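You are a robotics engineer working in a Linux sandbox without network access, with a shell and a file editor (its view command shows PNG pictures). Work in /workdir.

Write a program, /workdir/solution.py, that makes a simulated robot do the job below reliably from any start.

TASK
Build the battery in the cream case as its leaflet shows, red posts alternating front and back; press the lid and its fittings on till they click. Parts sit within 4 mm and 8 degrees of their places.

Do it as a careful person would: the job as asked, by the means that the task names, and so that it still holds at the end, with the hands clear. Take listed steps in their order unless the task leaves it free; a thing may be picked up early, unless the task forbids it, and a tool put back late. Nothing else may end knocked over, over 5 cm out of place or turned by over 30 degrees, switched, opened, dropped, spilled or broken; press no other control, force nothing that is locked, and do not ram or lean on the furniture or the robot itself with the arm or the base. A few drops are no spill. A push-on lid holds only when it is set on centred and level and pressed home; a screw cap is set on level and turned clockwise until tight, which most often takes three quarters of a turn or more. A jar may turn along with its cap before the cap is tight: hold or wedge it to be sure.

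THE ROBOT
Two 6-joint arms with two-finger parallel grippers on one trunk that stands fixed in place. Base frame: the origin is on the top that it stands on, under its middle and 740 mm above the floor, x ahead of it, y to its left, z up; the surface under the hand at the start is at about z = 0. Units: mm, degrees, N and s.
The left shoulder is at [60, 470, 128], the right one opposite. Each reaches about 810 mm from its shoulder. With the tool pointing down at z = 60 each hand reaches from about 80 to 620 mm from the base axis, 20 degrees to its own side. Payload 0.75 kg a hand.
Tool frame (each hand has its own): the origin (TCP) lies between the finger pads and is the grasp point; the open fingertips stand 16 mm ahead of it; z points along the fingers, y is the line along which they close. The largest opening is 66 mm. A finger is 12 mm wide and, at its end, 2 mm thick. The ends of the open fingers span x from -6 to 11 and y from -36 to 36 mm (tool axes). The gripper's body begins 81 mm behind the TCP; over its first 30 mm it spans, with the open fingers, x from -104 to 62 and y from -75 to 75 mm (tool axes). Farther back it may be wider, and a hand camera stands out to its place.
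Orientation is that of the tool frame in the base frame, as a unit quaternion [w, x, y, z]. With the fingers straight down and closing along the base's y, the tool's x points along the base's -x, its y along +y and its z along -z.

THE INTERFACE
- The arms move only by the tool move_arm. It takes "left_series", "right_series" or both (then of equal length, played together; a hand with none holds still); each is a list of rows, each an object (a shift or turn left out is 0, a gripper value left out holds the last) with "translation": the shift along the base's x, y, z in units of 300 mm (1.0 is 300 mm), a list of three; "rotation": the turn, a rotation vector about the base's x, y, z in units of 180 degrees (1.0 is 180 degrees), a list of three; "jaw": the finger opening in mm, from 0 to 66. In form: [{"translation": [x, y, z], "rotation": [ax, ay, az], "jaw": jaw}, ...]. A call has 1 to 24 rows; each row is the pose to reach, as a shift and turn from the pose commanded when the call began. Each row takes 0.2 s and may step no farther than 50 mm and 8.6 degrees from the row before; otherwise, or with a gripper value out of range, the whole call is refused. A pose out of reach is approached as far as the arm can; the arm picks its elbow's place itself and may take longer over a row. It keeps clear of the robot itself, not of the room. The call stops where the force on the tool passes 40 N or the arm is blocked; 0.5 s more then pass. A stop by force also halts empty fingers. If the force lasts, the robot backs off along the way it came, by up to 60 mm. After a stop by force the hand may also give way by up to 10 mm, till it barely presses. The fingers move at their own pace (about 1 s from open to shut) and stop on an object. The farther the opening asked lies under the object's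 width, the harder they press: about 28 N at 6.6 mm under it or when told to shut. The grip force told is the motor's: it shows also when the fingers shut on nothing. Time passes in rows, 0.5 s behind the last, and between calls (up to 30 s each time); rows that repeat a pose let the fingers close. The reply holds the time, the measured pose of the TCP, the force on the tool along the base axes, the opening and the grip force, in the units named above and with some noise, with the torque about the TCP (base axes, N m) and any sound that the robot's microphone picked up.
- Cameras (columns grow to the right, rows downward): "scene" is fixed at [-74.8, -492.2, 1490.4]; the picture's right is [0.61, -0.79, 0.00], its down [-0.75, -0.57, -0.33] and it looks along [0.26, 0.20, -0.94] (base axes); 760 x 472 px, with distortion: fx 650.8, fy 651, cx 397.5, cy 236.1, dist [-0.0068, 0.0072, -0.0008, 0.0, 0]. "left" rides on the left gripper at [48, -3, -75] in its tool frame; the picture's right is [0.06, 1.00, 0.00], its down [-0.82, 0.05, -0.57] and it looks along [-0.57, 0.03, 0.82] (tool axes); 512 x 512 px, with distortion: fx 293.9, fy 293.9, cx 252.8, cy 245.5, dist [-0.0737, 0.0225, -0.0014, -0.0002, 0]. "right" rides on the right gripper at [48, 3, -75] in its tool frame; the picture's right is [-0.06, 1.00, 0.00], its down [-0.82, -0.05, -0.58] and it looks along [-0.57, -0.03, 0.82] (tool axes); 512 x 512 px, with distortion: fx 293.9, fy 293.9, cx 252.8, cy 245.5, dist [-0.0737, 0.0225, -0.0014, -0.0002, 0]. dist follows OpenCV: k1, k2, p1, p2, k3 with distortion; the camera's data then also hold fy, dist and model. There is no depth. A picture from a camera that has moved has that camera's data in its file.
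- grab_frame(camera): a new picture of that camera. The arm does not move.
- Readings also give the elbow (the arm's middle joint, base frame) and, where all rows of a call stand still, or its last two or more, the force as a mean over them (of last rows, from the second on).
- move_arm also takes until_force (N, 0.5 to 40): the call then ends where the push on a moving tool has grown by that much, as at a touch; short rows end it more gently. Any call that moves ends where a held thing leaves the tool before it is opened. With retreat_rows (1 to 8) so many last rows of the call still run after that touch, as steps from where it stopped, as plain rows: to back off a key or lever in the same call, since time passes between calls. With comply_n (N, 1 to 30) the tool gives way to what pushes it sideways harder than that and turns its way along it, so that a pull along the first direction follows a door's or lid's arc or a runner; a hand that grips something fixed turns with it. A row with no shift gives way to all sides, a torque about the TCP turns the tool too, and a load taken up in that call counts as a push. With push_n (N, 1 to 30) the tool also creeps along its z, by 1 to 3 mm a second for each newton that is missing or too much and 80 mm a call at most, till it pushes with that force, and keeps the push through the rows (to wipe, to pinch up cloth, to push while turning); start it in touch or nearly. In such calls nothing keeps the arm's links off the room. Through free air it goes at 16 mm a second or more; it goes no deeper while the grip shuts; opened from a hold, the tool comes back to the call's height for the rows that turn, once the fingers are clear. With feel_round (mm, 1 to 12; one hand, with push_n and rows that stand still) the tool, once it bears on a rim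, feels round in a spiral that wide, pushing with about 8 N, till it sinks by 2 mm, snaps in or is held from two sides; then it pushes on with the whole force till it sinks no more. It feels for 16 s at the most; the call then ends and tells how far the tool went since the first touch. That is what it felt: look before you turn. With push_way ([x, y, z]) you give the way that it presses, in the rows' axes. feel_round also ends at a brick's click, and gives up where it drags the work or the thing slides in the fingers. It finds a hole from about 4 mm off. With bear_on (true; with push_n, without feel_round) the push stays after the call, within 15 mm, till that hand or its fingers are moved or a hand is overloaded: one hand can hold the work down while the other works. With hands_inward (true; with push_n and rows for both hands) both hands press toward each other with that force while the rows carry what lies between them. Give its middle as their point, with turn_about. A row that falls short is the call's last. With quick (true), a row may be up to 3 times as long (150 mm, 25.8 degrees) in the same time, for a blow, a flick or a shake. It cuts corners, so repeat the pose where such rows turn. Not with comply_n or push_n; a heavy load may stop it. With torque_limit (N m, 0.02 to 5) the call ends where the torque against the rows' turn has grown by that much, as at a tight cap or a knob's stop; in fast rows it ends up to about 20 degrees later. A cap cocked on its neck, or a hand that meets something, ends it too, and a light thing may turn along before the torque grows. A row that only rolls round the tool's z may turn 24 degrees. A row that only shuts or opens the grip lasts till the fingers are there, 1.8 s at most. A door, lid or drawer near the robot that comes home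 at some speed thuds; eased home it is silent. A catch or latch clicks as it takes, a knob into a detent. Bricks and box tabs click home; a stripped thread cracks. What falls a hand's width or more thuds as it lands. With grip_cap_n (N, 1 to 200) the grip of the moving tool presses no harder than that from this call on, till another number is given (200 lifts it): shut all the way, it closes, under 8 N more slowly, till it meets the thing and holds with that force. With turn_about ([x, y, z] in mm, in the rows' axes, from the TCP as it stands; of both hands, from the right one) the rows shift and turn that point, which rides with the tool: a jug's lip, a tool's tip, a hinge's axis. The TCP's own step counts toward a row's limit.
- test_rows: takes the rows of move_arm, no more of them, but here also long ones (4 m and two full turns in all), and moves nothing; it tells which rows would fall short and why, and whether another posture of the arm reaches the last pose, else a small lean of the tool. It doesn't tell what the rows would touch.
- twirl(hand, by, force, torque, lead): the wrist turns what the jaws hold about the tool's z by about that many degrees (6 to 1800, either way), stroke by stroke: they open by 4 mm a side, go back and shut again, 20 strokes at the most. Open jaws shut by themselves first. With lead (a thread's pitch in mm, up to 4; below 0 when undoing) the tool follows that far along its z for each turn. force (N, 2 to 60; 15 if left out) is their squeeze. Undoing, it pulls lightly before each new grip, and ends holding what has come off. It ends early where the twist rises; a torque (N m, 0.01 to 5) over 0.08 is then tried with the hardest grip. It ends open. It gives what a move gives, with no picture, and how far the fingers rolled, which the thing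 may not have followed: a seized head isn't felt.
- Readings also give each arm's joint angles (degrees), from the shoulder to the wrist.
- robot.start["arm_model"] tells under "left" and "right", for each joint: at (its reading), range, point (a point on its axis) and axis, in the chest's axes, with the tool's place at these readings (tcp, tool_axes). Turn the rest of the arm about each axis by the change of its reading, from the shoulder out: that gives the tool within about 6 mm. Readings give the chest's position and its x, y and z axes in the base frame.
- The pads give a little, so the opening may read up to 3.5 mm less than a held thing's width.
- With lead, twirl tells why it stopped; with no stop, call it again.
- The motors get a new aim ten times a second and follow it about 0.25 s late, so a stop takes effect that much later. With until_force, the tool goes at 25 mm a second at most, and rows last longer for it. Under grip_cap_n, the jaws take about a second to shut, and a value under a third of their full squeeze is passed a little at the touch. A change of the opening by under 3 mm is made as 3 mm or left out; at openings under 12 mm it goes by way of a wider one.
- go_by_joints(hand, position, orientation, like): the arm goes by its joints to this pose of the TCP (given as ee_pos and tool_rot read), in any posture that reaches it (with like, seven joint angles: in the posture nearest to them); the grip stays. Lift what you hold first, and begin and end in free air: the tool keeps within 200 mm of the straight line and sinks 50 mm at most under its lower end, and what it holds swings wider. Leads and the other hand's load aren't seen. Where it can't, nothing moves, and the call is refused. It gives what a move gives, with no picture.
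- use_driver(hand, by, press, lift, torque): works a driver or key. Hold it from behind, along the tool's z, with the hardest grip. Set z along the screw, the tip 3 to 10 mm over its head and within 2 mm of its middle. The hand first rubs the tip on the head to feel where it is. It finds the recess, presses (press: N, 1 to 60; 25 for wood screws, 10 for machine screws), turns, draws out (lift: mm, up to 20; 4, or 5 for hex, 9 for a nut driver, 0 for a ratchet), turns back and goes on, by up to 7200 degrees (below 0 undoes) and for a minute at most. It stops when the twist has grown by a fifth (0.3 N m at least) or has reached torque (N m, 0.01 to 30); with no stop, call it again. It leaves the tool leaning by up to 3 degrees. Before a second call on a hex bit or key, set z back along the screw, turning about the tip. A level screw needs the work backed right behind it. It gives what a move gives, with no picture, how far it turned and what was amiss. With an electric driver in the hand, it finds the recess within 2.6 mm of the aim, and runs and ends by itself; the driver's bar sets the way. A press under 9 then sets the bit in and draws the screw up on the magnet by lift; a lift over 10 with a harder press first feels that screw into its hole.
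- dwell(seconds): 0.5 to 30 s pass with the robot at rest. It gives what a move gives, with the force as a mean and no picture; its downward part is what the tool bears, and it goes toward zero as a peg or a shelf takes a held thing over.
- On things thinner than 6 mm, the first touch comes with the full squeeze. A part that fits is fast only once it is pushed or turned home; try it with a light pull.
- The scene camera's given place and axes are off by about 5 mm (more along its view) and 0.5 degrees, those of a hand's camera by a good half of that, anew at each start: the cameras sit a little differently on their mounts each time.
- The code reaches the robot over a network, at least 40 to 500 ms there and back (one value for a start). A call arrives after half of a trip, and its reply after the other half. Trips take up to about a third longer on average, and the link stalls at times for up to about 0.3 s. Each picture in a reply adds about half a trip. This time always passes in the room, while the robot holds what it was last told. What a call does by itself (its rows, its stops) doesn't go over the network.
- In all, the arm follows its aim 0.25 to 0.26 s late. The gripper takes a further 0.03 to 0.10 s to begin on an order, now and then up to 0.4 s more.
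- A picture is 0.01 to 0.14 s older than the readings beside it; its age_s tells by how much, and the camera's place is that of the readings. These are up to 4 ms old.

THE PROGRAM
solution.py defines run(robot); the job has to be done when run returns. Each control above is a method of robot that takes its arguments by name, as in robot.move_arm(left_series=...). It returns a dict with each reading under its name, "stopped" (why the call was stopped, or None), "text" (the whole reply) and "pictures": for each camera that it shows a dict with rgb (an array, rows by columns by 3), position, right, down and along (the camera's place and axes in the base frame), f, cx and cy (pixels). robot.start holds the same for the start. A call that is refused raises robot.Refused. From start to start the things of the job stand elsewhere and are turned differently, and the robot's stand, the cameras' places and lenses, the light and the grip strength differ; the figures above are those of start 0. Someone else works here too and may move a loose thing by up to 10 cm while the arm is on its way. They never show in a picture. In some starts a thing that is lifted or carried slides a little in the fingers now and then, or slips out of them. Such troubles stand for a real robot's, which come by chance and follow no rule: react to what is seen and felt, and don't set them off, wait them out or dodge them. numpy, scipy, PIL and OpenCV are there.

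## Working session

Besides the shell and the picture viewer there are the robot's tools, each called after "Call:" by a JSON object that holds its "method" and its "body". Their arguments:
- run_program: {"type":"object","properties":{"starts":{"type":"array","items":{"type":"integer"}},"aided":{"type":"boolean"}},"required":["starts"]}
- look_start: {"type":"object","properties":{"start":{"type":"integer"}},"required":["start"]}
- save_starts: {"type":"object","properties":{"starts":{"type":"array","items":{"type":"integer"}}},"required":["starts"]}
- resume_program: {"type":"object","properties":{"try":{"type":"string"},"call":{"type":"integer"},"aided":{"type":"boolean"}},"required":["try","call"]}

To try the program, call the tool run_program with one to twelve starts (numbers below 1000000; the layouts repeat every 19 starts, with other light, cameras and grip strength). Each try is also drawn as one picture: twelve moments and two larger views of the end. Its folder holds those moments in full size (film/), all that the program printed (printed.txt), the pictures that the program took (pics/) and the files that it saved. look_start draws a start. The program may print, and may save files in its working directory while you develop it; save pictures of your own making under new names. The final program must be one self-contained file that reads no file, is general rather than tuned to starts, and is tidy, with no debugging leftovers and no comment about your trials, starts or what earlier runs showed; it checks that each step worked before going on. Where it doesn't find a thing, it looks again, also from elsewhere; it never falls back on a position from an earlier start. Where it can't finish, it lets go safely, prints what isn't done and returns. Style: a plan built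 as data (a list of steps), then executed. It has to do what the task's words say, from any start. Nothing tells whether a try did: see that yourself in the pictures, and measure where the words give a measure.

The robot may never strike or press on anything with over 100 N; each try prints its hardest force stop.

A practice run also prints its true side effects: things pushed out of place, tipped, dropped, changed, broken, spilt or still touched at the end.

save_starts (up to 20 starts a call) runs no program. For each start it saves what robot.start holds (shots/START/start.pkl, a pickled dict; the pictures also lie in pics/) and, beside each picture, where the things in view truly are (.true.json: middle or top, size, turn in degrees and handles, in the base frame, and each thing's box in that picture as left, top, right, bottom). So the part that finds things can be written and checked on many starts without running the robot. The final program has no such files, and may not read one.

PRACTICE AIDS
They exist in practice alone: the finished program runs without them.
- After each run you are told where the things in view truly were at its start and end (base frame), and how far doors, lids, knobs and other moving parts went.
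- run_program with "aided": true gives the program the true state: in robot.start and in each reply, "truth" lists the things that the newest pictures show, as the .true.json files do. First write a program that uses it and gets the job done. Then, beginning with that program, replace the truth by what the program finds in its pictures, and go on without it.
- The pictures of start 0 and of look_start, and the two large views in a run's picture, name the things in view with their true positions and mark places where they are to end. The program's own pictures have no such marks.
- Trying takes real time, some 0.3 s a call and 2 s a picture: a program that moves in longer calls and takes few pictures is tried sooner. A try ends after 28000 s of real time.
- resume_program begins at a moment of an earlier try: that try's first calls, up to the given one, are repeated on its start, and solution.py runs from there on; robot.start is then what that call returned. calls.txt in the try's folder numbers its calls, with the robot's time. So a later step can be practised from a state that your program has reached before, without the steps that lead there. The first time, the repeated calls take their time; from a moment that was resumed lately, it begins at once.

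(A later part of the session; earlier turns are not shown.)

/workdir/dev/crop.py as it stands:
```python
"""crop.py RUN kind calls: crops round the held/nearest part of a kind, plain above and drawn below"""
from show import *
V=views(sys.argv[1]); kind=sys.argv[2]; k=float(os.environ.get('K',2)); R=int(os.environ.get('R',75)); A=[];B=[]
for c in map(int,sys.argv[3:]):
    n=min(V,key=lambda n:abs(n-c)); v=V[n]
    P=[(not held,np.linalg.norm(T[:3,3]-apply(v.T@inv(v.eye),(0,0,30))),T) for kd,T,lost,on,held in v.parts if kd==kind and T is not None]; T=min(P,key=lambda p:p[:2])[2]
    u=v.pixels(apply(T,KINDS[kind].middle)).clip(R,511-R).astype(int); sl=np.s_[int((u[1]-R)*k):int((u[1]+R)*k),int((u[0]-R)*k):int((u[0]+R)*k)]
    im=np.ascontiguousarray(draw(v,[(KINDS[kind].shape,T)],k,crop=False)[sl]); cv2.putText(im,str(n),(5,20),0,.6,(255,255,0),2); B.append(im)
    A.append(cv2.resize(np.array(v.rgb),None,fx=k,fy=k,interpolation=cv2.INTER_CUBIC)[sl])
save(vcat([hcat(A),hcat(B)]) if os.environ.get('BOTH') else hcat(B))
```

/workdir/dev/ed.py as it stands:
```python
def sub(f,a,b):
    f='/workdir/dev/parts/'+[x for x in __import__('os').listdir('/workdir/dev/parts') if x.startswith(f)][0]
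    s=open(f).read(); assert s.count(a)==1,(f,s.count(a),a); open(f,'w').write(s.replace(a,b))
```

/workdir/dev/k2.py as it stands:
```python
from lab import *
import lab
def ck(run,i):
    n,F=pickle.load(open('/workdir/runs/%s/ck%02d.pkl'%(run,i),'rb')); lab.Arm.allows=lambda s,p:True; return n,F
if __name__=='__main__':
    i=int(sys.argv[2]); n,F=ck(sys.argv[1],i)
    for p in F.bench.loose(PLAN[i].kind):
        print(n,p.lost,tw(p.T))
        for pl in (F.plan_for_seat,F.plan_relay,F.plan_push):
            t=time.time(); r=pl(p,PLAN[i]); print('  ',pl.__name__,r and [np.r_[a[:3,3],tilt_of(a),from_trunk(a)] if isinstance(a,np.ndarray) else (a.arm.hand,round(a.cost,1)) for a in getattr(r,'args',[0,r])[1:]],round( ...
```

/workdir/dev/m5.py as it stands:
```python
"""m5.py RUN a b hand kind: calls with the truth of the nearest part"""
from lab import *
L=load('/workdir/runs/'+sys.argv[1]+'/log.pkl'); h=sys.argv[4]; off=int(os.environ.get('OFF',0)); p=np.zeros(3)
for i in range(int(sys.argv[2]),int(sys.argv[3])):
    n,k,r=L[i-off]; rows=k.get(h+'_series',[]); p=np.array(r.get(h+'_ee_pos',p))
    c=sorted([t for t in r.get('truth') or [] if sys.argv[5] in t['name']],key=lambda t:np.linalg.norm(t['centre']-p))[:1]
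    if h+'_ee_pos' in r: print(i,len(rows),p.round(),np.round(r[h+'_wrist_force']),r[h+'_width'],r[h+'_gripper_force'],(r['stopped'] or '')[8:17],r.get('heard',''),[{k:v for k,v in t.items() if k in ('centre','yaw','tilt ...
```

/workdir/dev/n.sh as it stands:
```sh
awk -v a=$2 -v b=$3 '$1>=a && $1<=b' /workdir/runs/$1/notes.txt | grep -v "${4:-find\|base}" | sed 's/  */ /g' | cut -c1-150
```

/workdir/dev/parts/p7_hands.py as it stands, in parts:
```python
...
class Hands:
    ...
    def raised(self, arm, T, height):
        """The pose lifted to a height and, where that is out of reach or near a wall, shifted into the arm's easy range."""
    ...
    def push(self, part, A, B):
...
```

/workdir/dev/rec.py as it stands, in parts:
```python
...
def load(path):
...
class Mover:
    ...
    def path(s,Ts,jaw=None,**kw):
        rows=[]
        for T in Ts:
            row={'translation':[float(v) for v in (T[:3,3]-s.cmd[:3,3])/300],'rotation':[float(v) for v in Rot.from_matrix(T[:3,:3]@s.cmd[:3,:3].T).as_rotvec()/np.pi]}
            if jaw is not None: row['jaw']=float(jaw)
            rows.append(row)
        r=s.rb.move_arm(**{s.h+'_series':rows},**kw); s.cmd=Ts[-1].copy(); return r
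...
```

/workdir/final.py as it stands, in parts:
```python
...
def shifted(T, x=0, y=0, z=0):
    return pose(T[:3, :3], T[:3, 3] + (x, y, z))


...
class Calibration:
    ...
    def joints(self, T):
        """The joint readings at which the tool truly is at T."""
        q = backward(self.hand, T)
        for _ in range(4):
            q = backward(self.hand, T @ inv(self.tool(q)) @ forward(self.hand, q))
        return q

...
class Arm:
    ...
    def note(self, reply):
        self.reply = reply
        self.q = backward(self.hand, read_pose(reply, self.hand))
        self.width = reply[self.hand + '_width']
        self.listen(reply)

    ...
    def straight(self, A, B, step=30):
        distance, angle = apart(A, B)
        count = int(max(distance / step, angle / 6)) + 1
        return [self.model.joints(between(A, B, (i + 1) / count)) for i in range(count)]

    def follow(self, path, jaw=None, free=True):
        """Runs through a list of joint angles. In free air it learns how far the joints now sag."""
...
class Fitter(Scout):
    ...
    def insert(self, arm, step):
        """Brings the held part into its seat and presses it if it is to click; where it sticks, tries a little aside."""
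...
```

```bash
cd /workdir/dev; python3 m5.py 036_start36 345 415 left pack | cut -c1-170 | awk 'NR<6 || NR>15'; python3 - <<'E'
import sys; sys.path.insert(0,'/workdir/dev')
from rec import load
L=load('/workdir/runs/036_start36/log.pkl'); last={}
for i,(n,k,x) in enumerate(L):
    for t in x.get('truth') or []:
        if any(w in t['name'] for w in ('red terminal boot','filter')):
            s=(t['centre'],t.get('tilt'))
            if last.get(t['name'])!=s: print(i,t['name'],s); last[t['name']]=s
E
K=1 PER=3 python3 show.py 036_start36 337 375 377 386 388 404
```

```text
345 1 [413. 163.  96.] [ 1. -0.  1.] 65.9 0.1   [{'centre': [413.0, 167.0, 52.0], 'yaw': 108.0, 'tilt': 0}]
346 1 [414. 162.  96.] [ 2. -1.  2.] 65.9 0.0   [{'centre': [413.0, 167.0, 52.0], 'yaw': 108.0, 'tilt': 0}]
348 2 [414. 162.  96.] [ 4. -3.  7.] 57.6 31.7   [{'centre': [414.0, 167.0, 52.0], 'yaw': 108.0, 'tilt': 0}]
349 8 [406. 170. 214.] [ 6. -4.  4.] 0.0 25.5 in row 7   [{'centre': [383.0, 214.0, 12.0], 'yaw': 93.0, 'tilt': 90}]
350 6 [406. 170. 214.] [ 4. -3.  2.] 0.0 24.4   [{'centre': [383.0, 214.0, 12.0], 'yaw': 93.0, 'tilt': 90}]
369 0 [306. 398. 297.] [ 6. -2.  3.] 65.5 0.0   [{'centre': [383.0, 214.0, 12.0], 'yaw': 93.0, 'tilt': 90}]
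372 0 [306. 398. 297.] [ 5. -2.  2.] 65.5 0.0   [{'centre': [383.0, 214.0, 12.0], 'yaw': 93.0, 'tilt': 90}]
373 12 [379. 247. 180.] [0. 0. 4.] 65.5 0.0   [{'centre': [383.0, 214.0, 12.0], 'yaw': 93.0, 'tilt': 90}]
376 4 [379. 251.  65.] [ 0. -0.  4.] 65.5 0.0   [{'centre': [383.0, 214.0, 12.0], 'yaw': 93.0, 'tilt': 90}]
378 3 [384. 253.  47.] [ 1.  2. 16.] 65.9 0.9   [{'centre': [383.0, 214.0, 12.0], 'yaw': 90.0, 'tilt': 90}]
379 1 [381. 254.  46.] [-6.  6. 18.] 65.9 0.5   [{'centre': [383.0, 214.0, 12.0], 'yaw': 93.0, 'tilt': 90}]
380 1 [383. 252.  47.] [-6.  8. 21.] 65.9 0.5   [{'centre': [383.0, 214.0, 12.0], 'yaw': 93.0, 'tilt': 90}]
381 2 [402. 255.  40.] [11.  1. 31.] 63.4 0.1   [{'centre': [392.0, 208.0, 12.0], 'yaw': 89.0, 'tilt': 90}]
382 7 [394. 260. 153.] [ 2. -1. -4.] 65.5 0.1   [{'centre': [392.0, 208.0, 12.0], 'yaw': 89.0, 'tilt': 90}]
383 2 [391. 261. 168.] [ 1. -1. -5.] 65.5 0.0   [{'centre': [392.0, 208.0, 12.0], 'yaw': 89.0, 'tilt': 90}]
384 1 [379. 248. 177.] [ 9. -4.  2.] 65.5 0.1   [{'centre': [392.0, 208.0, 12.0], 'yaw': 89.0, 'tilt': 90}]
387 4 [392. 247.  62.] [ 2. -0.  4.] 65.5 0.1   [{'centre': [392.0, 208.0, 12.0], 'yaw': 89.0, 'tilt': 90}]
389 2 [395. 245.  43.] [ 1. -0.  4.] 65.5 0.1   [{'centre': [392.0, 208.0, 12.0], 'yaw': 89.0, 'tilt': 90}]
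390 1 [395. 245.  42.] [2. 0. 2.] 65.5 0.0   [{'centre': [392.0, 208.0, 12.0], 'yaw': 89.0, 'tilt': 90}]
391 2 [400. 246.  30.] [ 5.  1. 15.] 65.2 0.0   [{'centre': [393.0, 207.0, 12.0], 'yaw': 84.0, 'tilt': 90}]
392 7 [399. 248. 172.] [ 2. -2. -4.] 65.5 0.1   [{'centre': [393.0, 207.0, 12.0], 'yaw': 84.0, 'tilt': 90}]
393 1 [393. 242. 177.] [-4.  1. -4.] 65.5 0.0   [{'centre': [393.0, 207.0, 12.0], 'yaw': 84.0, 'tilt': 90}]
396 4 [395. 246.  58.] [ 1. -0.  4.] 65.5 0.1   [{'centre': [393.0, 207.0, 12.0], 'yaw': 84.0, 'tilt': 90}]
398 2 [397. 244.  42.] [ 2. -0.  3.] 65.5 0.1   [{'centre': [393.0, 207.0, 12.0], 'yaw': 84.0, 'tilt': 90}]
399 2 [398. 246.  25.] [1. 1. 9.] 65.2 0.1   [{'centre': [393.0, 207.0, 12.0], 'yaw': 84.0, 'tilt': 90}]
400 1 [400. 244.  21.] [-0.  4.  9.] 65.2 0.1   [{'centre': [393.0, 207.0, 12.0], 'yaw': 84.0, 'tilt': 90}]
401 1 [393. 236.  19.] [-5.  3.  2.] 65.5 0.0   [{'centre': [393.0, 207.0, 12.0], 'yaw': 83.0, 'tilt': 90}]
402 2 [396. 239.  19.] [ 5. -3. -3.] 65.5 0.0   [{'centre': [393.0, 207.0, 12.0], 'yaw': 84.0, 'tilt': 90}]
403 1 [397. 239.  20.] [ 5. -3. -5.] 65.5 0.1   [{'centre': [393.0, 207.0, 12.0], 'yaw': 84.0, 'tilt': 90}]
405 2 [396. 241.  21.] [ 2. -1. -0.] 58.0 9.6   [{'centre': [393.0, 207.0, 12.0], 'yaw': 126.0, 'tilt': 90}]
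406 14 [390. 174.  93.] [-7.  5.  0.] 58.0 10.2   [{'centre': [390.0, 161.0, 52.0], 'yaw': 84.0, 'tilt': 21}]
408 2 [391. 173.  93.] [-8.  6. -0.] 57.6 31.2   [{'centre': [390.0, 161.0, 52.0], 'yaw': 84.0, 'tilt': 21}]
409 5 [386. 138. 106.] [-8.  8. -6.] 57.6 31.6   [{'centre': [386.0, 141.0, 62.0], 'yaw': 84.0, 'tilt': 1}]
411 2 [386. 138. 106.] [-8.  9. -5.] 57.6 31.3   [{'centre': [386.0, 141.0, 62.0], 'yaw': 84.0, 'tilt': 1}]
412 7 [365. 161. 238.] [ 2. -4. -8.] 57.6 31.8   [{'centre': [366.0, 163.0, 194.0], 'yaw': 84.0, 'tilt': 1}]
414 21 [177.  -3. 237.] [-1.  5. -5.] 57.6 31.6   [{'centre': [181.0, -1.0, 192.0], 'yaw': -134.0, 'tilt': 4}]
```

View /tmp/a.png

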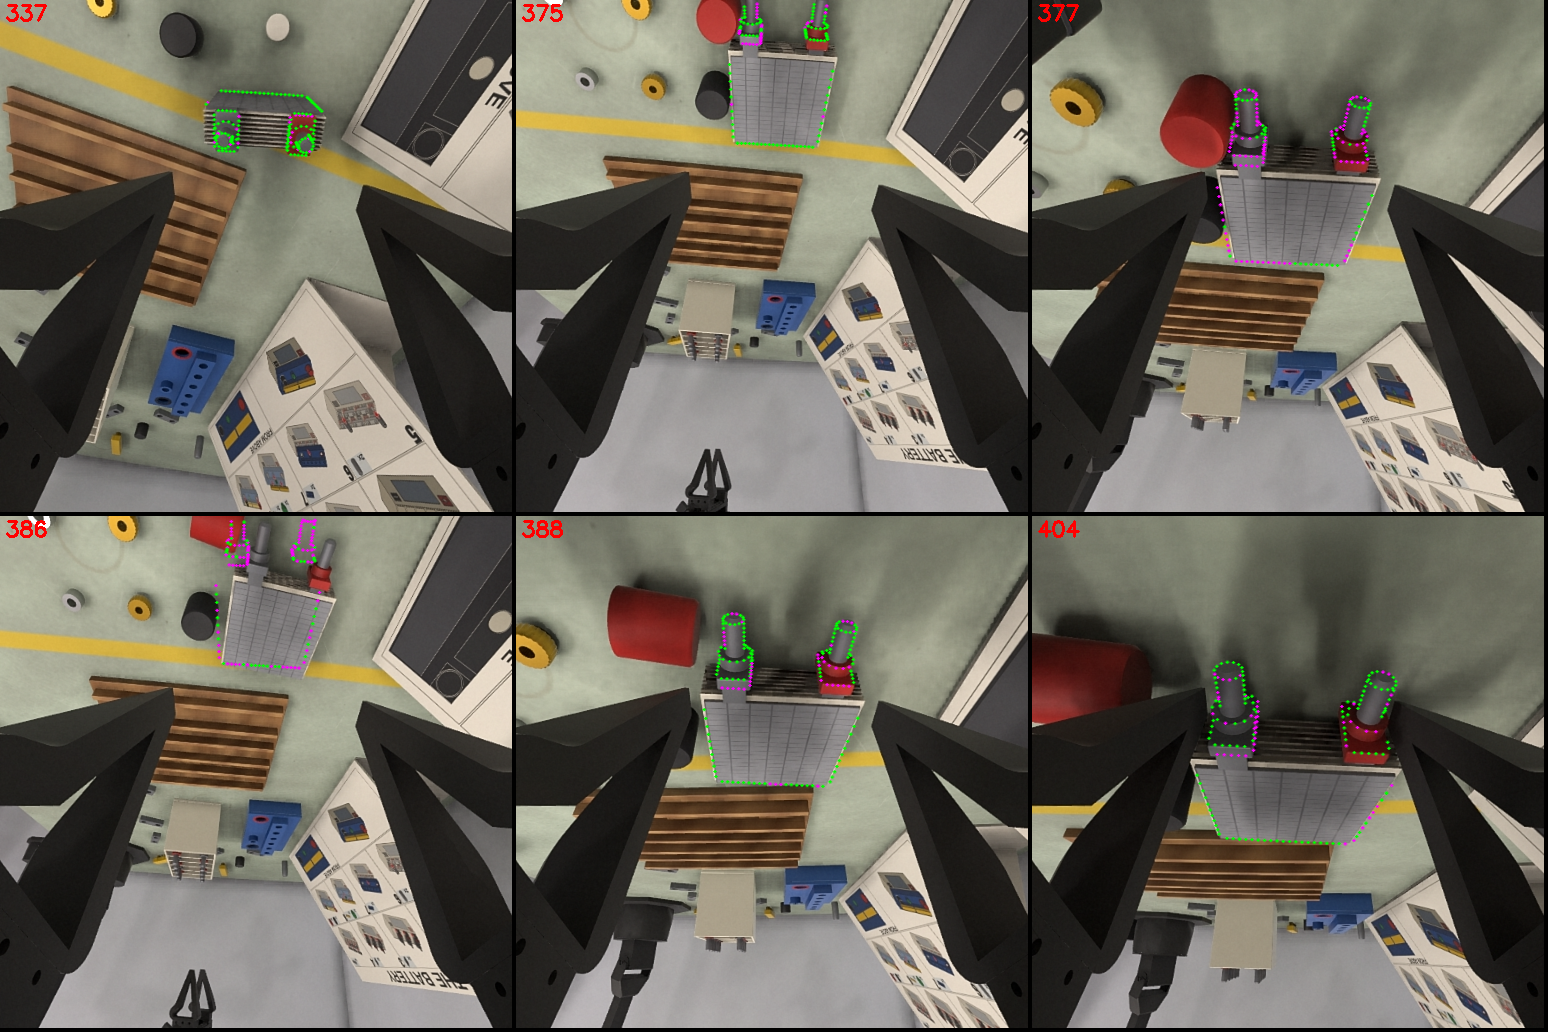

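```bash
cd /workdir/dev; ./n.sh 036_start36 705 850 'base\|find' | head -70;  python3 m5.py 036_start36 712 845 right eye | cut -c1-170 | awk '{k=$0; sub(/.*centre/,"",k); if(k!=l) print; l=k}'
```

```text
 706 894 inspect 0.84 283 [-0.05 -0.1 0.04 -0.2 0.09 -0.02]
 706 894 STEP 14 charge eye cpu 103
 706 894 direct [ 54.39 -290.25 -0.12 -0.01 0.01 -0. ] 0.4 180
 710 902 confirm eye 0.8 44 0.8 44 [ 0.36 0.22 0.04 0.04 -0.04 0. ]
 712 903 confirm eye 0.71 98 0.65 53 [-0.15 0.23 0.27 -0.02 -0.06 -0. ]
 719 909 confirm eye 0.13 54 0.13 54 [-1.79 -1.12 -0.11 0.04 -0.03 0. ]
 719 909 TROUBLE charge eye the eye is not where it was
 734 922 direct [ 83.74 -252.45 -0.13 0.03 0.03 0. ] 0.0 180
 737 928 confirm eye 0.42 45 0.4 45 [ 0.07 -0.68 -0.01 0.01 0.02 0. ]
 739 930 confirm eye 0.3 98 0.23 53 [ 0.02 -0.27 -0.02 0.03 -0. -0. ]
 739 930 TROUBLE charge eye the eye is not where it was
 758 947 direct [ 83.46 -252.7 -0.31 0.04 -0. -0. ] 0.1 180
 761 953 confirm eye 0.39 45 0.37 45 [ 1.5 0.48 -0.01 0.01 -0. -0. ]
 763 955 confirm eye 0.33 99 0.31 54 [ 0.21 -0.6 -0.02 0.01 -0.02 0. ]
 769 960 confirm eye 0.27 54 0.24 54 [-0.06 -0.41 -0.05 0.05 -0.01 0. ]
 769 960 TROUBLE charge eye the eye is not where it was
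 788 978 direct [ 83.9 -252.92 -0.21 0.01 0.02 -0. ] 0.1 180
 791 985 confirm eye 0.41 45 0.4 45 [-0.66 -0.05 -0. -0. -0.01 0. ]
 793 987 confirm eye 0.43 98 0.4 53 [-0.79 -0.76 -0.04 -0.04 -0.05 0. ]
 799 992 confirm eye 0.31 54 0.31 54 [-1.04 -0.43 -0.15 0.02 -0.02 -0. ]
 802 996 held 0.18 -> 0.40 [ 1.55 0.1 2.01 0. -5.66 0. ]
 806 1001 see 0.40 [-0.57 -1.44 8.32 -0.34 0.24 -0.43]
 808 1005 see 0.36 [-1.99 0.08 5.36 -1.09 -0.39 -0.09]
 810 1008 see 0.36 [-1.56 -0.32 4.57 -0.94 -0.79 -0.55]
 812 1012 see 0.47 [-0.58 0.12 4.24 -1.04 -0.92 -0.43]
 813 1013 sunk 3.3 [-3.3, -4.3, 8.0]
 815 1014 lowered 0.42 [-0.41 -0.31 4.78 -0.38 -0.11 0.05] [-3.7, -2.2, 19.6] None
 816 1015 press 12 [-0.2, -1.1, 11.0] [-0.37 0.11 0.24 -0.21 -0.06 0.05] 1
 817 1016 press 19 [-2.3, -3.3, 20.7] [-0. -0. 0.21 0.22 0.14 -0.09] 1
 818 1017 press 25 [0.5, 1.1, 29.9] [-0.05 0.09 0.09 0. 0. 0. ] 1
 819 1018 press 29 [0.6, 1.8, 29.8] [0. 0. 0. 0. 0. 0.] 1
 820 1019 press 32 [0.3, 0.4, 28.4] [ 0.11 0.32 0.71 -0.08 0.05 -0.42] 1
 821 1020 press 35 [1.3, 0.5, 35.8] [-0.1 -0.05 0.09 0. 0. 0. ] 1
 826 1026 inspect 0.54 30 [ 0.51 0.7 0.26 -0.08 0.05 0. ]
 830 1030 press 12 [-0.5, -1.1, 10.4] [0.13 0.39 0.5 0. 0. 0. ] 1
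 831 1032 press 19 [-0.7, -0.9, 21.1] [-0.28 0.21 0.29 -0.08 0.08 0. ] 1
 832 1033 press 25 [0.3, 0.9, 27.7] [ 0.01 -0. 0.1 0.08 0.08 0.08] 1
 833 1034 press 29 [2.0, 0.1, 29.1] [ 0.09 0. -0. -0.08 -0.08 -0. ] 1
 834 1035 press 32 [0.5, -0.1, 32.8] [ 0.2 0.09 0. -0. 0. 0.08] 1
 835 1036 press 35 [2.4, 1.1, 35.5] [ 0.1 -0.01 0.09 0. 0.16 0. ] 1
 839 1039 inspect 0.34 54 [-0.03 -0.06 0.82 0.04 0.02 0. ]
 841 1041 inspect 0.47 98 [0.5 0.53 1.08 0.18 0.14 0. ]
 841 1041 TROUBLE charge eye the eye does not sit home
 841 1041 direct [ 276.66 -240.59 117.98 0.14 0.46 87.3 ] 0.0 180
 844 1044 confirm eye 0.35 53 0.34 53 [-1. 0. 0.06 0.01 -0.03 -0. ]
 844 1044 TROUBLE charge eye the eye is not where it was
713 2 [  57. -281.   45.] [0. 1. 3.] 29.5 0.1   []
714 2 [  59. -280.   26.] [0. 0. 4.] 29.5 0.1   []
715 1 [  57. -282.   24.] [ 1. -1.  1.] 29.5 0.0   []
716 1 [  57. -283.   24.] [ 0.  2. -5.] 29.5 0.0   []
717 1 [  58. -282.   26.] [-1.  2. -3.] 29.5 0.0   []
718 1 [  58. -280.   26.] [ 1.  3. -0.] 29.5 0.0   []
720 8 [  59. -254.  183.] [ 0. -4. -3.] 29.5 0.1   []
721 8 [ 272. -408.  224.] [-5. -2. -4.] 65.5 0.1   []
723 3 [ 239. -341.  225.] [6. 3. 3.] 65.5 0.0   []
725 3 [ 184. -290.  224.] [4. 6. 2.] 65.5 0.1   []
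727 3 [ 225. -229.  224.] [-3. -4. -2.] 65.5 0.1   []
729 3 [ 132. -186.  224.] [-1. -1. -2.] 65.5 0.1   []
731 3 [ 116. -259.  225.] [2. 7. 1.] 65.5 0.0   []
733 3 [  40. -253.  222.] [-0.  5.  2.] 65.5 0.0   []
735 4 [  87. -246.  183.] [0. 5. 3.] 29.5 0.0   []
738 4 [  85. -245.   64.] [ 2. -0.  3.] 29.5 0.0   []
740 6 [  88. -248.  180.] [ 0.  3. -4.] 29.5 0.0   []
741 11 [ 265. -384.  225.] [-6. -2. -3.] 65.5 0.1   []
743 4 [ 275. -270.  224.] [-4. -4. -2.] 65.5 0.1   []
745 3 [ 223. -319.  225.] [5. 5. 1.] 65.5 0.1   []
747 3 [ 161. -278.  225.] [4. 6. 3.] 65.5 0.1   []
749 3 [ 194. -212.  224.] [-2. -6. -3.] 65.5 0.1   []
751 3 [ 234. -134.  225.] [-3. -6. -2.] 65.5 0.1   []
753 5 [  98. -178.  227.] [2. 8. 2.] 65.5 0.1   []
755 3 [  89. -252.  226.] [1. 7. 2.] 65.5 0.1   []
757 3 [  13. -257.  223.] [-1.  2.  4.] 65.5 0.1   []
759 5 [  84. -246.  181.] [-1.  6.  1.] 29.5 0.0   []
762 4 [  86. -245.   63.] [-0.  0.  3.] 29.5 0.0   []
764 2 [  86. -245.   46.] [1. 0. 4.] 29.5 0.1   []
765 1 [  85. -245.   44.] [-1.  0.  4.] 29.5 0.0   []
766 2 [  86. -246.   25.] [-0.  1.  3.] 29.5 0.0   []
767 1 [  85. -246.   24.] [ 0. -3.  3.] 29.5 0.0   []
768 1 [  85. -245.   24.] [-1. -1.  4.] 29.5 0.1   []
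770 8 [  87. -248.  180.] [-0.  1. -4.] 29.5 0.0   []
771 14 [ 252. -360.  223.] [-4. -4. -3.] 65.5 0.0   []
773 4 [ 250. -246.  227.] [-3. -4. -2.] 65.5 0.0   []
775 3 [ 203. -303.  224.] [4. 5. 1.] 65.5 0.0   []
777 3 [ 138. -265.  224.] [-0. -0.  2.] 65.5 0.0   []
779 3 [ 164. -195.  224.] [-2. -6. -2.] 65.5 0.2   []
781 3 [ 190. -116.  225.] [-2. -7. -1.] 65.5 0.1   []
783 6 [  62. -251.  225.] [-0.  7.  1.] 65.5 0.0   []
785 3 [ -12. -262.  224.] [-1.  1.  3.] 65.5 0.1   []
787 3 [ -37. -196.  224.] [ 1. -6. -4.] 65.5 0.1   []
789 12 [  89. -247.  183.] [0. 6. 2.] 29.5 0.1   []
792 4 [  88. -246.   67.] [2. 1. 4.] 29.5 0.1   []
794 3 [  87. -246.   45.] [1. 1. 4.] 29.5 0.0   []
795 2 [  87. -249.   24.] [0. 1. 4.] 29.5 0.1   []
796 1 [  85. -246.   24.] [ 2.  5. -1.] 29.5 0.0   []
797 1 [  85. -246.   24.] [ 2.  5. -4.] 29.5 0.0   []
798 1 [  85. -246.   25.] [ 0.  5. -4.] 29.5 0.1   []
800 2 [  86. -246.   25.] [1. 5. 0.] 18.0 32.2   []
801 8 [  87. -251.  191.] [ 0.  2. -4.] 18.0 31.7   []
803 13 [ 279. -233.  196.] [-4. -4. -3.] 18.0 31.8   []
805 3 [ 280. -233.  162.] [0. 1. 3.] 18.0 31.8   []
807 12 [ 278. -235.  158.] [5. 7. 0.] 18.0 31.6   []
809 12 [ 278. -235.  158.] [ 3.  3. -0.] 18.0 32.1   []
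811 12 [ 278. -234.  157.] [ 2.  2. -0.] 18.0 31.5   []
813 2 [ 278. -233.  150.] [-3. -4.  8.] 18.0 32.8   []
814 1 [ 278. -233.  150.] [-4. -2. 20.] 18.0 32.0   []
816 2 [ 278. -233.  150.] [-0. -1. 11.] 18.0 32.2   []
817 2 [ 278. -233.  149.] [-2. -3. 21.] 18.0 32.6   []
818 2 [ 278. -233.  149.] [ 0.  1. 30.] 18.0 32.0   []
819 2 [ 278. -233.  149.] [ 1.  2. 30.] 18.0 32.3   []
820 2 [ 278. -233.  148.] [ 0.  0. 28.] 18.0 31.3   []
821 2 [ 278. -233.  148.] [ 1.  0. 36.] 18.0 31.5   []
822 1 [ 278. -233.  149.] [-1. -2. 15.] 18.0 31.4   []
823 2 [ 278. -233.  149.] [-0. -1. -2.] 27.0 0.1   []
824 4 [ 277. -234.  181.] [ 1.  2. -5.] 27.0 0.1   []
825 3 [ 276. -230.  265.] [ 0.  1. -4.] 65.9 0.1   []
827 5 [ 283. -234.  183.] [-0. -0.  3.] 0.0 23.5   []
828 2 [ 281. -236.  165.] [2. 0. 4.] 0.0 22.3   []
829 2 [ 282. -235.  159.] [1. 0. 4.] 0.0 23.3   []
830 2 [ 281. -235.  158.] [-0. -1. 10.] 0.0 22.9   []
831 3 [ 281. -235.  158.] [-1. -1. 21.] 0.0 22.8   []
832 2 [ 281. -235.  158.] [ 0.  1. 28.] 0.0 23.5   []
833 2 [ 281. -235.  158.] [ 2.  0. 29.] 0.0 22.7   []
834 2 [ 281. -235.  158.] [ 0. -0. 33.] 0.0 22.6   []
835 2 [ 281. -235.  158.] [ 2.  1. 36.] 0.0 23.3   []
836 1 [ 281. -235.  158.] [-2. -3. 13.] 0.0 23.0   []
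837 3 [ 279. -235.  181.] [ 2.  1. -6.] 0.0 22.9   []
838 3 [ 280. -265.  261.] [ 2.  1. -4.] 65.9 0.0   []
840 5 [ 281. -196.  260.] [-4. -6. -6.] 65.9 0.0   []
842 3 [ 281. -232.  181.] [5. 7. 1.] 29.9 0.1   []
```

```bash
cd /workdir/dev; BOTH=1 K=2 R=55 python3 crop.py 036_start36 eye 712 719 739 769 802 826 844
```

```text
(no output)
```

View /tmp/a.png

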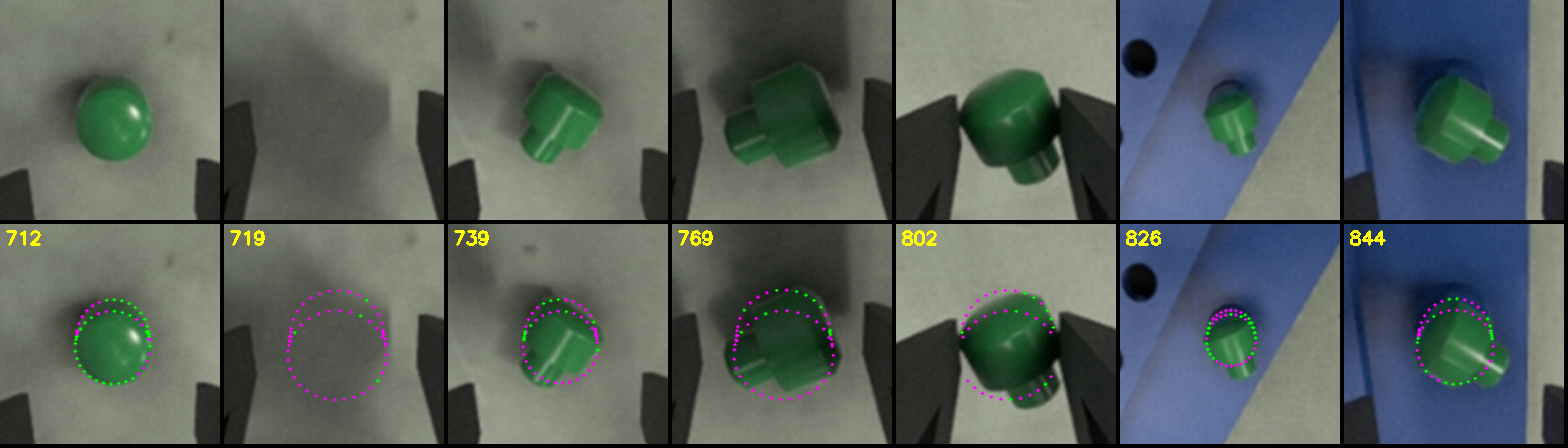

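```bash
cd /workdir/dev; cat f5.py; ./n.sh 036_start53 355 450 'base\|find\|confirm'; python3 m5.py 036_start53 369 378 left pack | cut -c1-140;  python3 m5.py 036_start53 428 437 left pack | cut -c1-140; ./n.sh 036_start24 150 185 'find\|confirm'
```

```text
from lab import *
L=load('/workdir/runs/'+sys.argv[1]+'/log.pkl'); a,b=int(sys.argv[2]),int(sys.argv[3]); h=sys.argv[4] if len(sys.argv)>4 else 'right'
off=int(os.environ.get('OFF',0))
for i,(n,k,r) in enumerate(L):
    i+=off
    if a<=i<b and 'time' in r and h+'_ee_pos' in r:
        rows=k.get(h+'_series',[]); c=[t for t in r.get('truth',[]) if 'case' in t['name']]
        print(i,n[:4],len(rows),(np.array(rows[-1]['translation'])*300).round(1) if rows else '',r[h+'_ee_pos'],np.delete(r[h+'_joint angles'],2),r[h+'_wrist_force'],r[h+'_width'],(r['stopped'] or '')[:16],r.get('heard',''),'OOR' if 'out of reach' in r['text'] else '')
 375 475 TROUBLE pack in cell 6 the left hand is stuck
 379 485 anchor jump [-10.3 -5.14 8.74 1.3 -0.65 1.27] 485.0
 381 486 held 0.21 -> 0.72 [ 0.92 0.05 -0.05 -0.21 0.23 -1.58]
 387 495 relay pack [556.42 85.53 1.67 0.21 -0.16 111.75] left 23 130 [168. -24. 0. 0. 0. -60.]
 405 516 TROUBLE pack in cell 6 the left hand is stuck
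 410 527 anchor jump [-12.05 -3.51 6.88 1.18 -0.87 1.17] 526.6
 412 528 held 0.25 -> 0.73 [ 0.24 0.69 0.02 -0.02 0.13 -0.03]
 414 530 held 0.31 -> 0.77 [-2.8 0.07 2.15 0.11 0.91 0.07]
 418 536 relay pack [555.02 83.95 2.61 0.17 -0.09 111.51] left 23 130 [168. -24. 0. 0. 0. -60.]
 434 557 anchor jump [-15.26 -4.37 7.26 1.43 -1.05 1.54] 556.9
 435 557 held 0.23 -> 0.77 [-1.96 0.61 1.59 0.07 2.23 0.05]
 444 572 direct [165.57 -23.21 0.11 -0.07 0.05 -60.35] 0.1 180
370 2 [527.  75.  61.] [ 10. -13.   1.] 22.8 33.0   [{'centre': [557.0, 89.0, 52.0], 'yaw': 113.0, 'tilt': 1}]
371 16 [527.  77.  78.] [-4.  3. -3.] 22.8 33.1 in row 7   [{'centre': [557.0, 91.0, 69.0], 'yaw': 113.0, 'tilt': 0}]
372 16 [528.  74. 100.] [-10.  13.  -6.] 22.8 33.3 in row 7   [{'centre': [559.0, 89.0, 91.0], 'yaw': 113.0, 'tilt': 1}]
373 15 [528.  73. 109.] [-11.  14.  -5.] 22.8 32.9 in row 6   [{'centre': [558.0, 87.0, 100.0], 'yaw': 113.0, 'tilt': 1}]
374 16 [529.  73. 113.] [-6.  6. -4.] 22.8 32.6 in row 6   [{'centre': [559.0, 87.0, 104.0], 'yaw': 113.0, 'tilt': 1}]
375 16 [529.  72. 116.] [-4.  4. -3.] 22.8 32.5 in row 6   [{'centre': [559.0, 87.0, 108.0], 'yaw': 113.0, 'tilt': 2}]
376 21 [528.  73. 157.] [ 2. -2. -2.] 22.8 32.6 in row 13  [{'centre': [558.0, 87.0, 148.0], 'yaw': 113.0, 'tilt': 2}]
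377 17 [526.  73. 161.] [-11.  14.  -8.] 22.8 33.0 in row 7   [{'centre': [556.0, 87.0, 152.0], 'yaw': 114.0, 'tilt': 2}]
429 2 [549.  82.  58.] [-8. 10.  2.] 22.8 33.4   [{'centre': [556.0, 87.0, 52.0], 'yaw': 112.0, 'tilt': 0}]
430 13 [544.  87.  67.] [-10.  12.  -2.] 22.8 33.0 in row 7   [{'centre': [551.0, 92.0, 60.0], 'yaw': 112.0, 'tilt': 4}]
431 14 [546.  86.  86.] [-12.  13.  -4.] 22.8 33.3 in row 7   [{'centre': [553.0, 91.0, 79.0], 'yaw': 112.0, 'tilt': 4}]
432 15 [545.  87.  89.] [-9. 12. -5.] 22.8 33.2 in row 6   [{'centre': [552.0, 93.0, 83.0], 'yaw': 112.0, 'tilt': 5}]
433 14 [503. 123. 217.] [ 12. -14.  -3.] 23.0 32.9   [{'centre': [510.0, 128.0, 204.0], 'yaw': 112.0, 'tilt': 5}]
434 0 [497. 126. 201.] [  9. -13.  -4.] 22.8 33.1   [{'centre': [504.0, 132.0, 188.0], 'yaw': 112.0, 'tilt': 6}]
436 21 [279.  26. 140.] [  8. -15.  -4.] 22.8 32.8   [{'centre': [282.0, 22.0, 127.0], 'yaw': -125.0, 'tilt': 44}]
 150 221 held 0.50 -> 0.61 [-0.04 -0.22 0.1 0.57 0.46 0.08]
 150 221 base 0.91 288 [ 0.11 0.3 0.12 -0.01 -0.01 -0.01]
 150 221 see 0.61 [-1.11 -0.37 5.11 -1.02 0.77 -0.1 ]
 152 224 held 0.51 -> 0.59 [ 0.14 0.12 -0.18 0.37 0.35 -0.11]
 152 224 base 0.91 290 [-0.02 -0.04 0.03 -0. -0.01 -0.02]
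 152 224 see 0.59 [-1.22 -0.64 4.68 -1.42 0.62 0.04]
 154 227 base 0.91 289 [-0.04 -0.22 -0.1 -0. 0.01 -0.02]
 154 227 see 0.61 [-1.37 -1.69 4.89 -0.59 0.49 -0.14]
 156 230 held 0.49 -> 0.61 [ 0. -0.04 0.17 0.03 -0.9 0.09]
 156 230 base 0.91 303 [-0.01 0.12 -0. -0.01 0.02 0.02]
 156 230 see 0.61 [ 2.03 -1.37 4.49 -0.4 -0.47 -0.04]
 158 234 held 0.55 -> 0.61 [-0.16 0.06 -0.01 0.22 0.5 0.29]
 158 234 base 0.91 288 [-0.03 0.1 -0. 0. -0.01 -0.01]
 158 234 see 0.61 [-1.16 -1.26 5.23 -0.58 0.53 -0.13]
 160 237 held 0.53 -> 0.63 [ 0.11 -0.05 0.06 -0.16 -0.49 -0.21]
 160 237 base 0.91 303 [ 0.06 -0.25 -0.05 0.01 0.03 0.03]
 160 237 see 0.63 [ 0.85 0.13 4.85 -0.08 -0.12 0.09]
 162 240 base 0.91 304 [ 0.09 0.07 0.13 -0. -0.01 -0. ]
 162 240 see 0.61 [ 0.31 -0.38 4.95 -0.22 -0.09 0.03]
 163 241 sunk 2.2 [-4.1, -6.8, 4.1]
 164 242 sunk 3.9 [-3.7, -4.5, 6.0]
 166 243 held 0.39 -> 0.72 [ 0.36 -0.09 1.97 -0.57 -0.76 0.42]
 166 243 lowered 0.72 [-3.82 -3.15 64.4 1.46 0.77 2.27] [0.0, 0.3, -8.5] stopped in row 5 (right hand): the force on the tool passed its limit at 44 N
 168 245 held 0.59 -> 0.66 [ 0.27 -0.01 -0.2 -0.1 -0.96 0.12]
 168 245 lowered 0.66 [-2.24 -8.13 16.85 -2.32 0.34 0.24] [-0.5, 1.9, 0.1] None
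 170 249 anchor jump [-6.11 5.17 7.62 -1.17 -1.42 -0.57] 248.9
 172 250 held 0.54 -> 0.67 [ 0.21 0.01 0.36 -0.01 -1.08 -0.49]
 172 250 base 0.90 196 [-4.77 -8.26 0.06 -0.04 -0.03 2.22]
 175 253 base 0.91 290 [ 0.16 -0.22 -0.08 -0. 0.02 0.01]
 175 253 see 0.68 [ 1.29 -0.37 5.51 0.21 -0.23 0.05]
 177 256 base 0.91 290 [ 0.22 0.28 0.03 -0. -0.02 0.08]
 177 256 see 0.66 [ 1.33 1.89 3.33 -0.29 -0.13 0.03]
 179 259 base 0.91 270 [-0.22 -0.06 -0.19 -0. 0. -0.11]
 179 259 see 0.66 [-0.74 0.37 3.55 -0.67 -0.07 0.31]
 181 262 base 0.91 270 [ 0.05 -0.03 -0.04 -0.01 -0.01 0. ]
 181 262 see 0.67 [-0.79 0.34 3.61 -0.71 -0.06 0.2 ]
 183 266 base 0.91 283 [ 0.16 0.14 0.19 -0.01 -0. 0. ]
 183 266 see 0.63 [ 0.23 -0.33 3.52 -0.77 -0.07 0.18]
 184 267 sunk 1.7 [-2.9, -6.1, -4.3]
 185 268 sunk 10.1 [-0.7, -1.8, -1.7]
```

```bash
cd /workdir/dev; cat > q2.py <<'E'
from k2 import *
n,F=ck('036_start53',5); arm=F.bench.left
L=load('/workdir/runs/036_start53/log.pkl')
for i in (370,372,375,429):
    arm.note(L[i][2]); T=arm.tool; R=F.raised(arm,shifted(T,z=35),200); print(i,T[:3,3],R[:3,3],np.degrees(arm.model.joints(R)))
    print([ (np.array(r['translation'])*300).round().tolist() for r in L[i+1][1]['left_series']])
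print(L[371][2]['text'][:900])
E
timeout 500 python3 q2.py | cut -c1-500
```

```text
370 [527.76  75.18  62.3 ] [481.91 113.88 200.  ] [-52.77  30.    60.86  38.2   78.7   99.56]
[[2.0, -3.0, 16.0], [3.0, -5.0, 32.0], [3.0, -4.0, 43.0], [2.0, -3.0, 55.0], [-1.0, -1.0, 59.0], [-4.0, 2.0, 62.0], [-7.0, 4.0, 66.0], [-10.0, 7.0, 70.0], [-14.0, 10.0, 77.0], [-17.0, 13.0, 84.0], [-20.0, 16.0, 91.0], [-25.0, 20.0, 101.0], [-30.0, 25.0, 111.0], [-35.0, 29.0, 122.0], [-40.0, 34.0, 132.0], [-50.0, 43.0, 153.0]]
372 [528.49  74.14 101.38] [482.66 112.86 200.  ] [-52.96  30.72  59.81  38.71  79.54  99.73]
[[3.0, -2.0, 18.0], [5.0, -4.0, 36.0], [2.0, -2.0, 43.0], [-1.0, 0.0, 50.0], [-4.0, 3.0, 57.0], [-7.0, 5.0, 64.0], [-10.0, 8.0, 71.0], [-14.0, 11.0, 77.0], [-17.0, 14.0, 84.0], [-22.0, 18.0, 94.0], [-27.0, 23.0, 104.0], [-32.0, 27.0, 114.0], [-37.0, 32.0, 124.0], [-42.0, 36.0, 134.0], [-47.0, 41.0, 144.0]]
375 [529.18  71.75 117.3 ] [483.43 110.58 200.  ] [-53.16  30.81  59.91  39.23  78.96  98.3 ]
[[1.0, -1.0, 12.0], [2.0, -2.0, 25.0], [3.0, -3.0, 38.0], [4.0, -3.0, 50.0], [4.0, -3.0, 56.0], [3.0, -2.0, 62.0], [4.0, -2.0, 62.0], [4.0, -2.0, 62.0], [1.0, -0.0, 67.0], [-1.0, 1.0, 72.0], [-3.0, 4.0, 77.0], [-6.0, 6.0, 82.0], [-9.0, 8.0, 87.0], [-11.0, 10.0, 92.0], [-14.0, 13.0, 97.0], [-17.0, 15.0, 100.0], [-20.0, 18.0, 103.0], [-23.0, 21.0, 107.0], [-26.0, 23.0, 110.0], [-30.0, 26.0, 113.0], [-35.0, 31.0, 119.0]]
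429 [549.32  82.65  59.6 ] [514.04 110.58 200.  ] [-53.09  34.64  57.97  49.44  76.62  98.27]
[[2.0, -1.0, 20.0], [3.0, -2.0, 40.0], [2.0, -1.0, 52.0], [2.0, -0.0, 64.0], [-2.0, 3.0, 71.0], [-6.0, 6.0, 77.0], [-10.0, 9.0, 84.0], [-15.0, 13.0, 97.0], [-20.0, 17.0, 109.0], [-24.0, 21.0, 122.0], [-29.0, 25.0, 135.0], [-34.0, 29.0, 148.0], [-39.0, 33.0, 161.0]]
time: 467.9
left_ee_pos: [526.7, 76.8, 77.9]
left_tool_rot: [-0.061, 0.922, 0.188, 0.333]
left_wrist_force: [-3.6, 3.1, -2.7]
left_moment: [0.15, 0.1, 0.08]
left_width: 22.8
left_gripper_force: 33.1
left_joint angles: [51.7, 49.1, 0.0, 50.0, -39.9, 72.5, -95.8]
left_elbow: [225.0, 262.1, 278.8]
right_ee_pos: [332.2, -397.0, 271.1]
right_tool_rot: [0.002, -0.108, 0.994, 0.007]
right_wrist_force: [1.0, 0.5, 0.3]
right_moment: [0.13, -0.04, 0.02]
right_width: 65.6
right_gripper_force: 0.1
right_joint angles: [14.4, -14.4, 0.0, 97.2, 0.8, 96.9, 2.1]
right_elbow: [44.0, -474.1, 433.0]
left joints allow a turn about the tool's z of: [80.0, -270.0]
chest position: [0.0, -0.1, 128.0]
chest axes: [[1.0, 0.0, -0.0001], [0.0, 1.0, 0.0], [0.0001, 0.0, 1.0]]
stops so far: 1, the hardest at 40 N
stopped in row 7 (left hand): the force on the tool passed its limit at 40 N (the readings are from after t
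```

```bash
cd /workdir/dev; cat > e93.py <<'E'
from ed import sub
sub('p7','''        """Lifts the hand, and what it holds, straight up and then out of the way."""''','''        """Lifts the hand, and what it holds, straight up and then out of the way. An outstretched arm with a load
        turns its shoulder before its elbow, since their friction together would be taken for a push."""''')
sub('p7','''                arm.follow(arm.straight(arm.tool, up, 15) + arm.straight(up, self.raised(arm, up, height)))
''','''                lift, away = arm.straight(arm.tool, up, 15), arm.straight(up, self.raised(arm, up, height))
                if lift[-1][2] < np.radians(36 + 17 * arm.load):
                    away = [np.r_[away[-1][0], away[-1][1] - .01, lift[-1][2], away[-1][3:]], away[-1]]
                arm.follow(lift + away)
''')
E
python3 e93.py; ./n.sh 036_start23 0 1200 'find\|confirm\|base\|held\|see\|sunk\|lowered\|inspect\|anchor\|sighting\|press' | tail -42 | cut -c1-130; BOTH=1 K=2 R=55 python3 crop.py 036_start23 pillar 719 721 728 760 762 769 805
```

```text
 372 532 STEP 5 pack in cell 6 cpu 71
 374 532 relay pack [518.4 199.78 -0.53 0.17 -0.17 58.94] left 58 180 [152. 8. 0. 0. 0. 120.]
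 398 565 direct [151.89 8.93 0.81 0.23 -0.05 119.81] 0.5 170
 434 615 STEP 6 link from cell 1 to 2 cpu 76
 434 615 direct [ 331.29 -504.45 0.15 0.04 -0.1 151.93] 0.4 170
 463 650 STEP 7 link from cell 3 to 4 cpu 77
 463 650 direct [ 90.68 -163.5 0.31 -0.12 -0.03 62.09] 0.2 180
 490 683 STEP 8 link from cell 5 to 6 cpu 78
 490 683 direct [ 390.47 -551.68 -0. -0.02 0.03 117.93] 1.7 160
 521 721 STEP 9 link from cell 2 to 3 cpu 79
 521 721 relay link [129.95 -68.3 0.47 -0.03 0.01 77.91] right 46 170 [ 408. -456. 0. 0. 0. 30.]
 541 752 direct [ 409.25 -456.78 -0.4 -0.59 -0.34 30.22] 0.1 180
 568 784 STEP 10 link from cell 4 to 5 cpu 86
 568 784 push link [ 63.95 -348.67 -1.51 -0.24 -0.03 40.69] [ 77.5 -331.09 19.76] [ 54.68 -304.55 19.76] 145.0
 587 812 relay link [ 46.62 -325.79 -1.49 -0.13 0.04 43.47] right 17 150 [ 376. -440. 0. 0. 0. 0.]
 609 840 direct [ 377.23 -440.47 -0.13 0.29 -0.41 -0.47] 0.0 180
 638 871 STEP 11 pillar on cell 1 cpu 97
 645 871 direct [ 185.65 -374.94 -0. -0.05 0.06 -0. ] 0.4 170
 675 909 STEP 12 pillar on cell 6 cpu 101
 708 909 push pillar [ 116.11 -364.73 -0.64 -0.12 -0.02 -0. ] [ 79.62 -353.62 17.83] [ 114.62 -353.62 17.83] 142.30155366912356
 725 950 direct [ 130.5 -368.21 -0.61 -0.12 0.12 -0. ] 2.5 150
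 728 952 TROUBLE pillar on cell 6 the pillar is not where it was
 750 969 push pillar [ 122.44 -368.5 7.42 20.69 87.66 -20.95] [ 114.98 -354.71 18.95] [ 159.69 -377.09 18.95] 153.58442127992473
 764 1005 relay pillar [ 166.11 -381.17 7.51 18.92 88.22 -19.09] right 15 130 [ 344. -312. 0. 0. 0. 90.]
 769 1024 TROUBLE pillar on cell 6 the pillar is not where it was
 790 1042 relay pillar [ 163.05 -383.16 7.64 20.74 88.11 -20.79] right 15 130 [ 408. -456. 0. -0. -0. -90.]
 812 1100 direct [ 410.07 -455.45 1.72 0.42 -0.15 -90. ] 0.0 180
 840 1136 STEP 13 lid cpu 183
 840 1136 direct [ 398. -116.53 -1.07 -0.12 0.11 -63.37] 0.1 180
 890 1194 STEP 14 charge eye cpu 185
 890 1194 direct [ 334.79 -356.45 -0.04 0.04 -0.02 -0. ] 0.0 180
 925 1234 STEP 15 vent strip at the + end cpu 188
 925 1234 direct [ 320.42 -264.09 -1.65 0.85 -0.78 174.24] 0.1 180
 961 1270 STEP 16 vent strip at the - end cpu 189
 961 1270 direct [ 403.79 -356.74 -1.1 -0.06 0.18 51.05] 0.0 180
1001 1318 STEP 17 red cap cpu 190
1001 1318 direct [ 230.91 -271.82 -0.74 -0.06 0.06 -0. ] 0.5 170
1033 1357 STEP 18 black cap cpu 194
1033 1357 direct [ 165.76 -168.03 -0.45 0.1 0.42 -0. ] 2.2 160
1089 1426 TROUBLE black cap the black cap does not sit home
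1089 1426 direct [267.56 -40.06 115.52 -0.42 0.91 152.03] 0.2 180
1126 1468 END cpu 202
```

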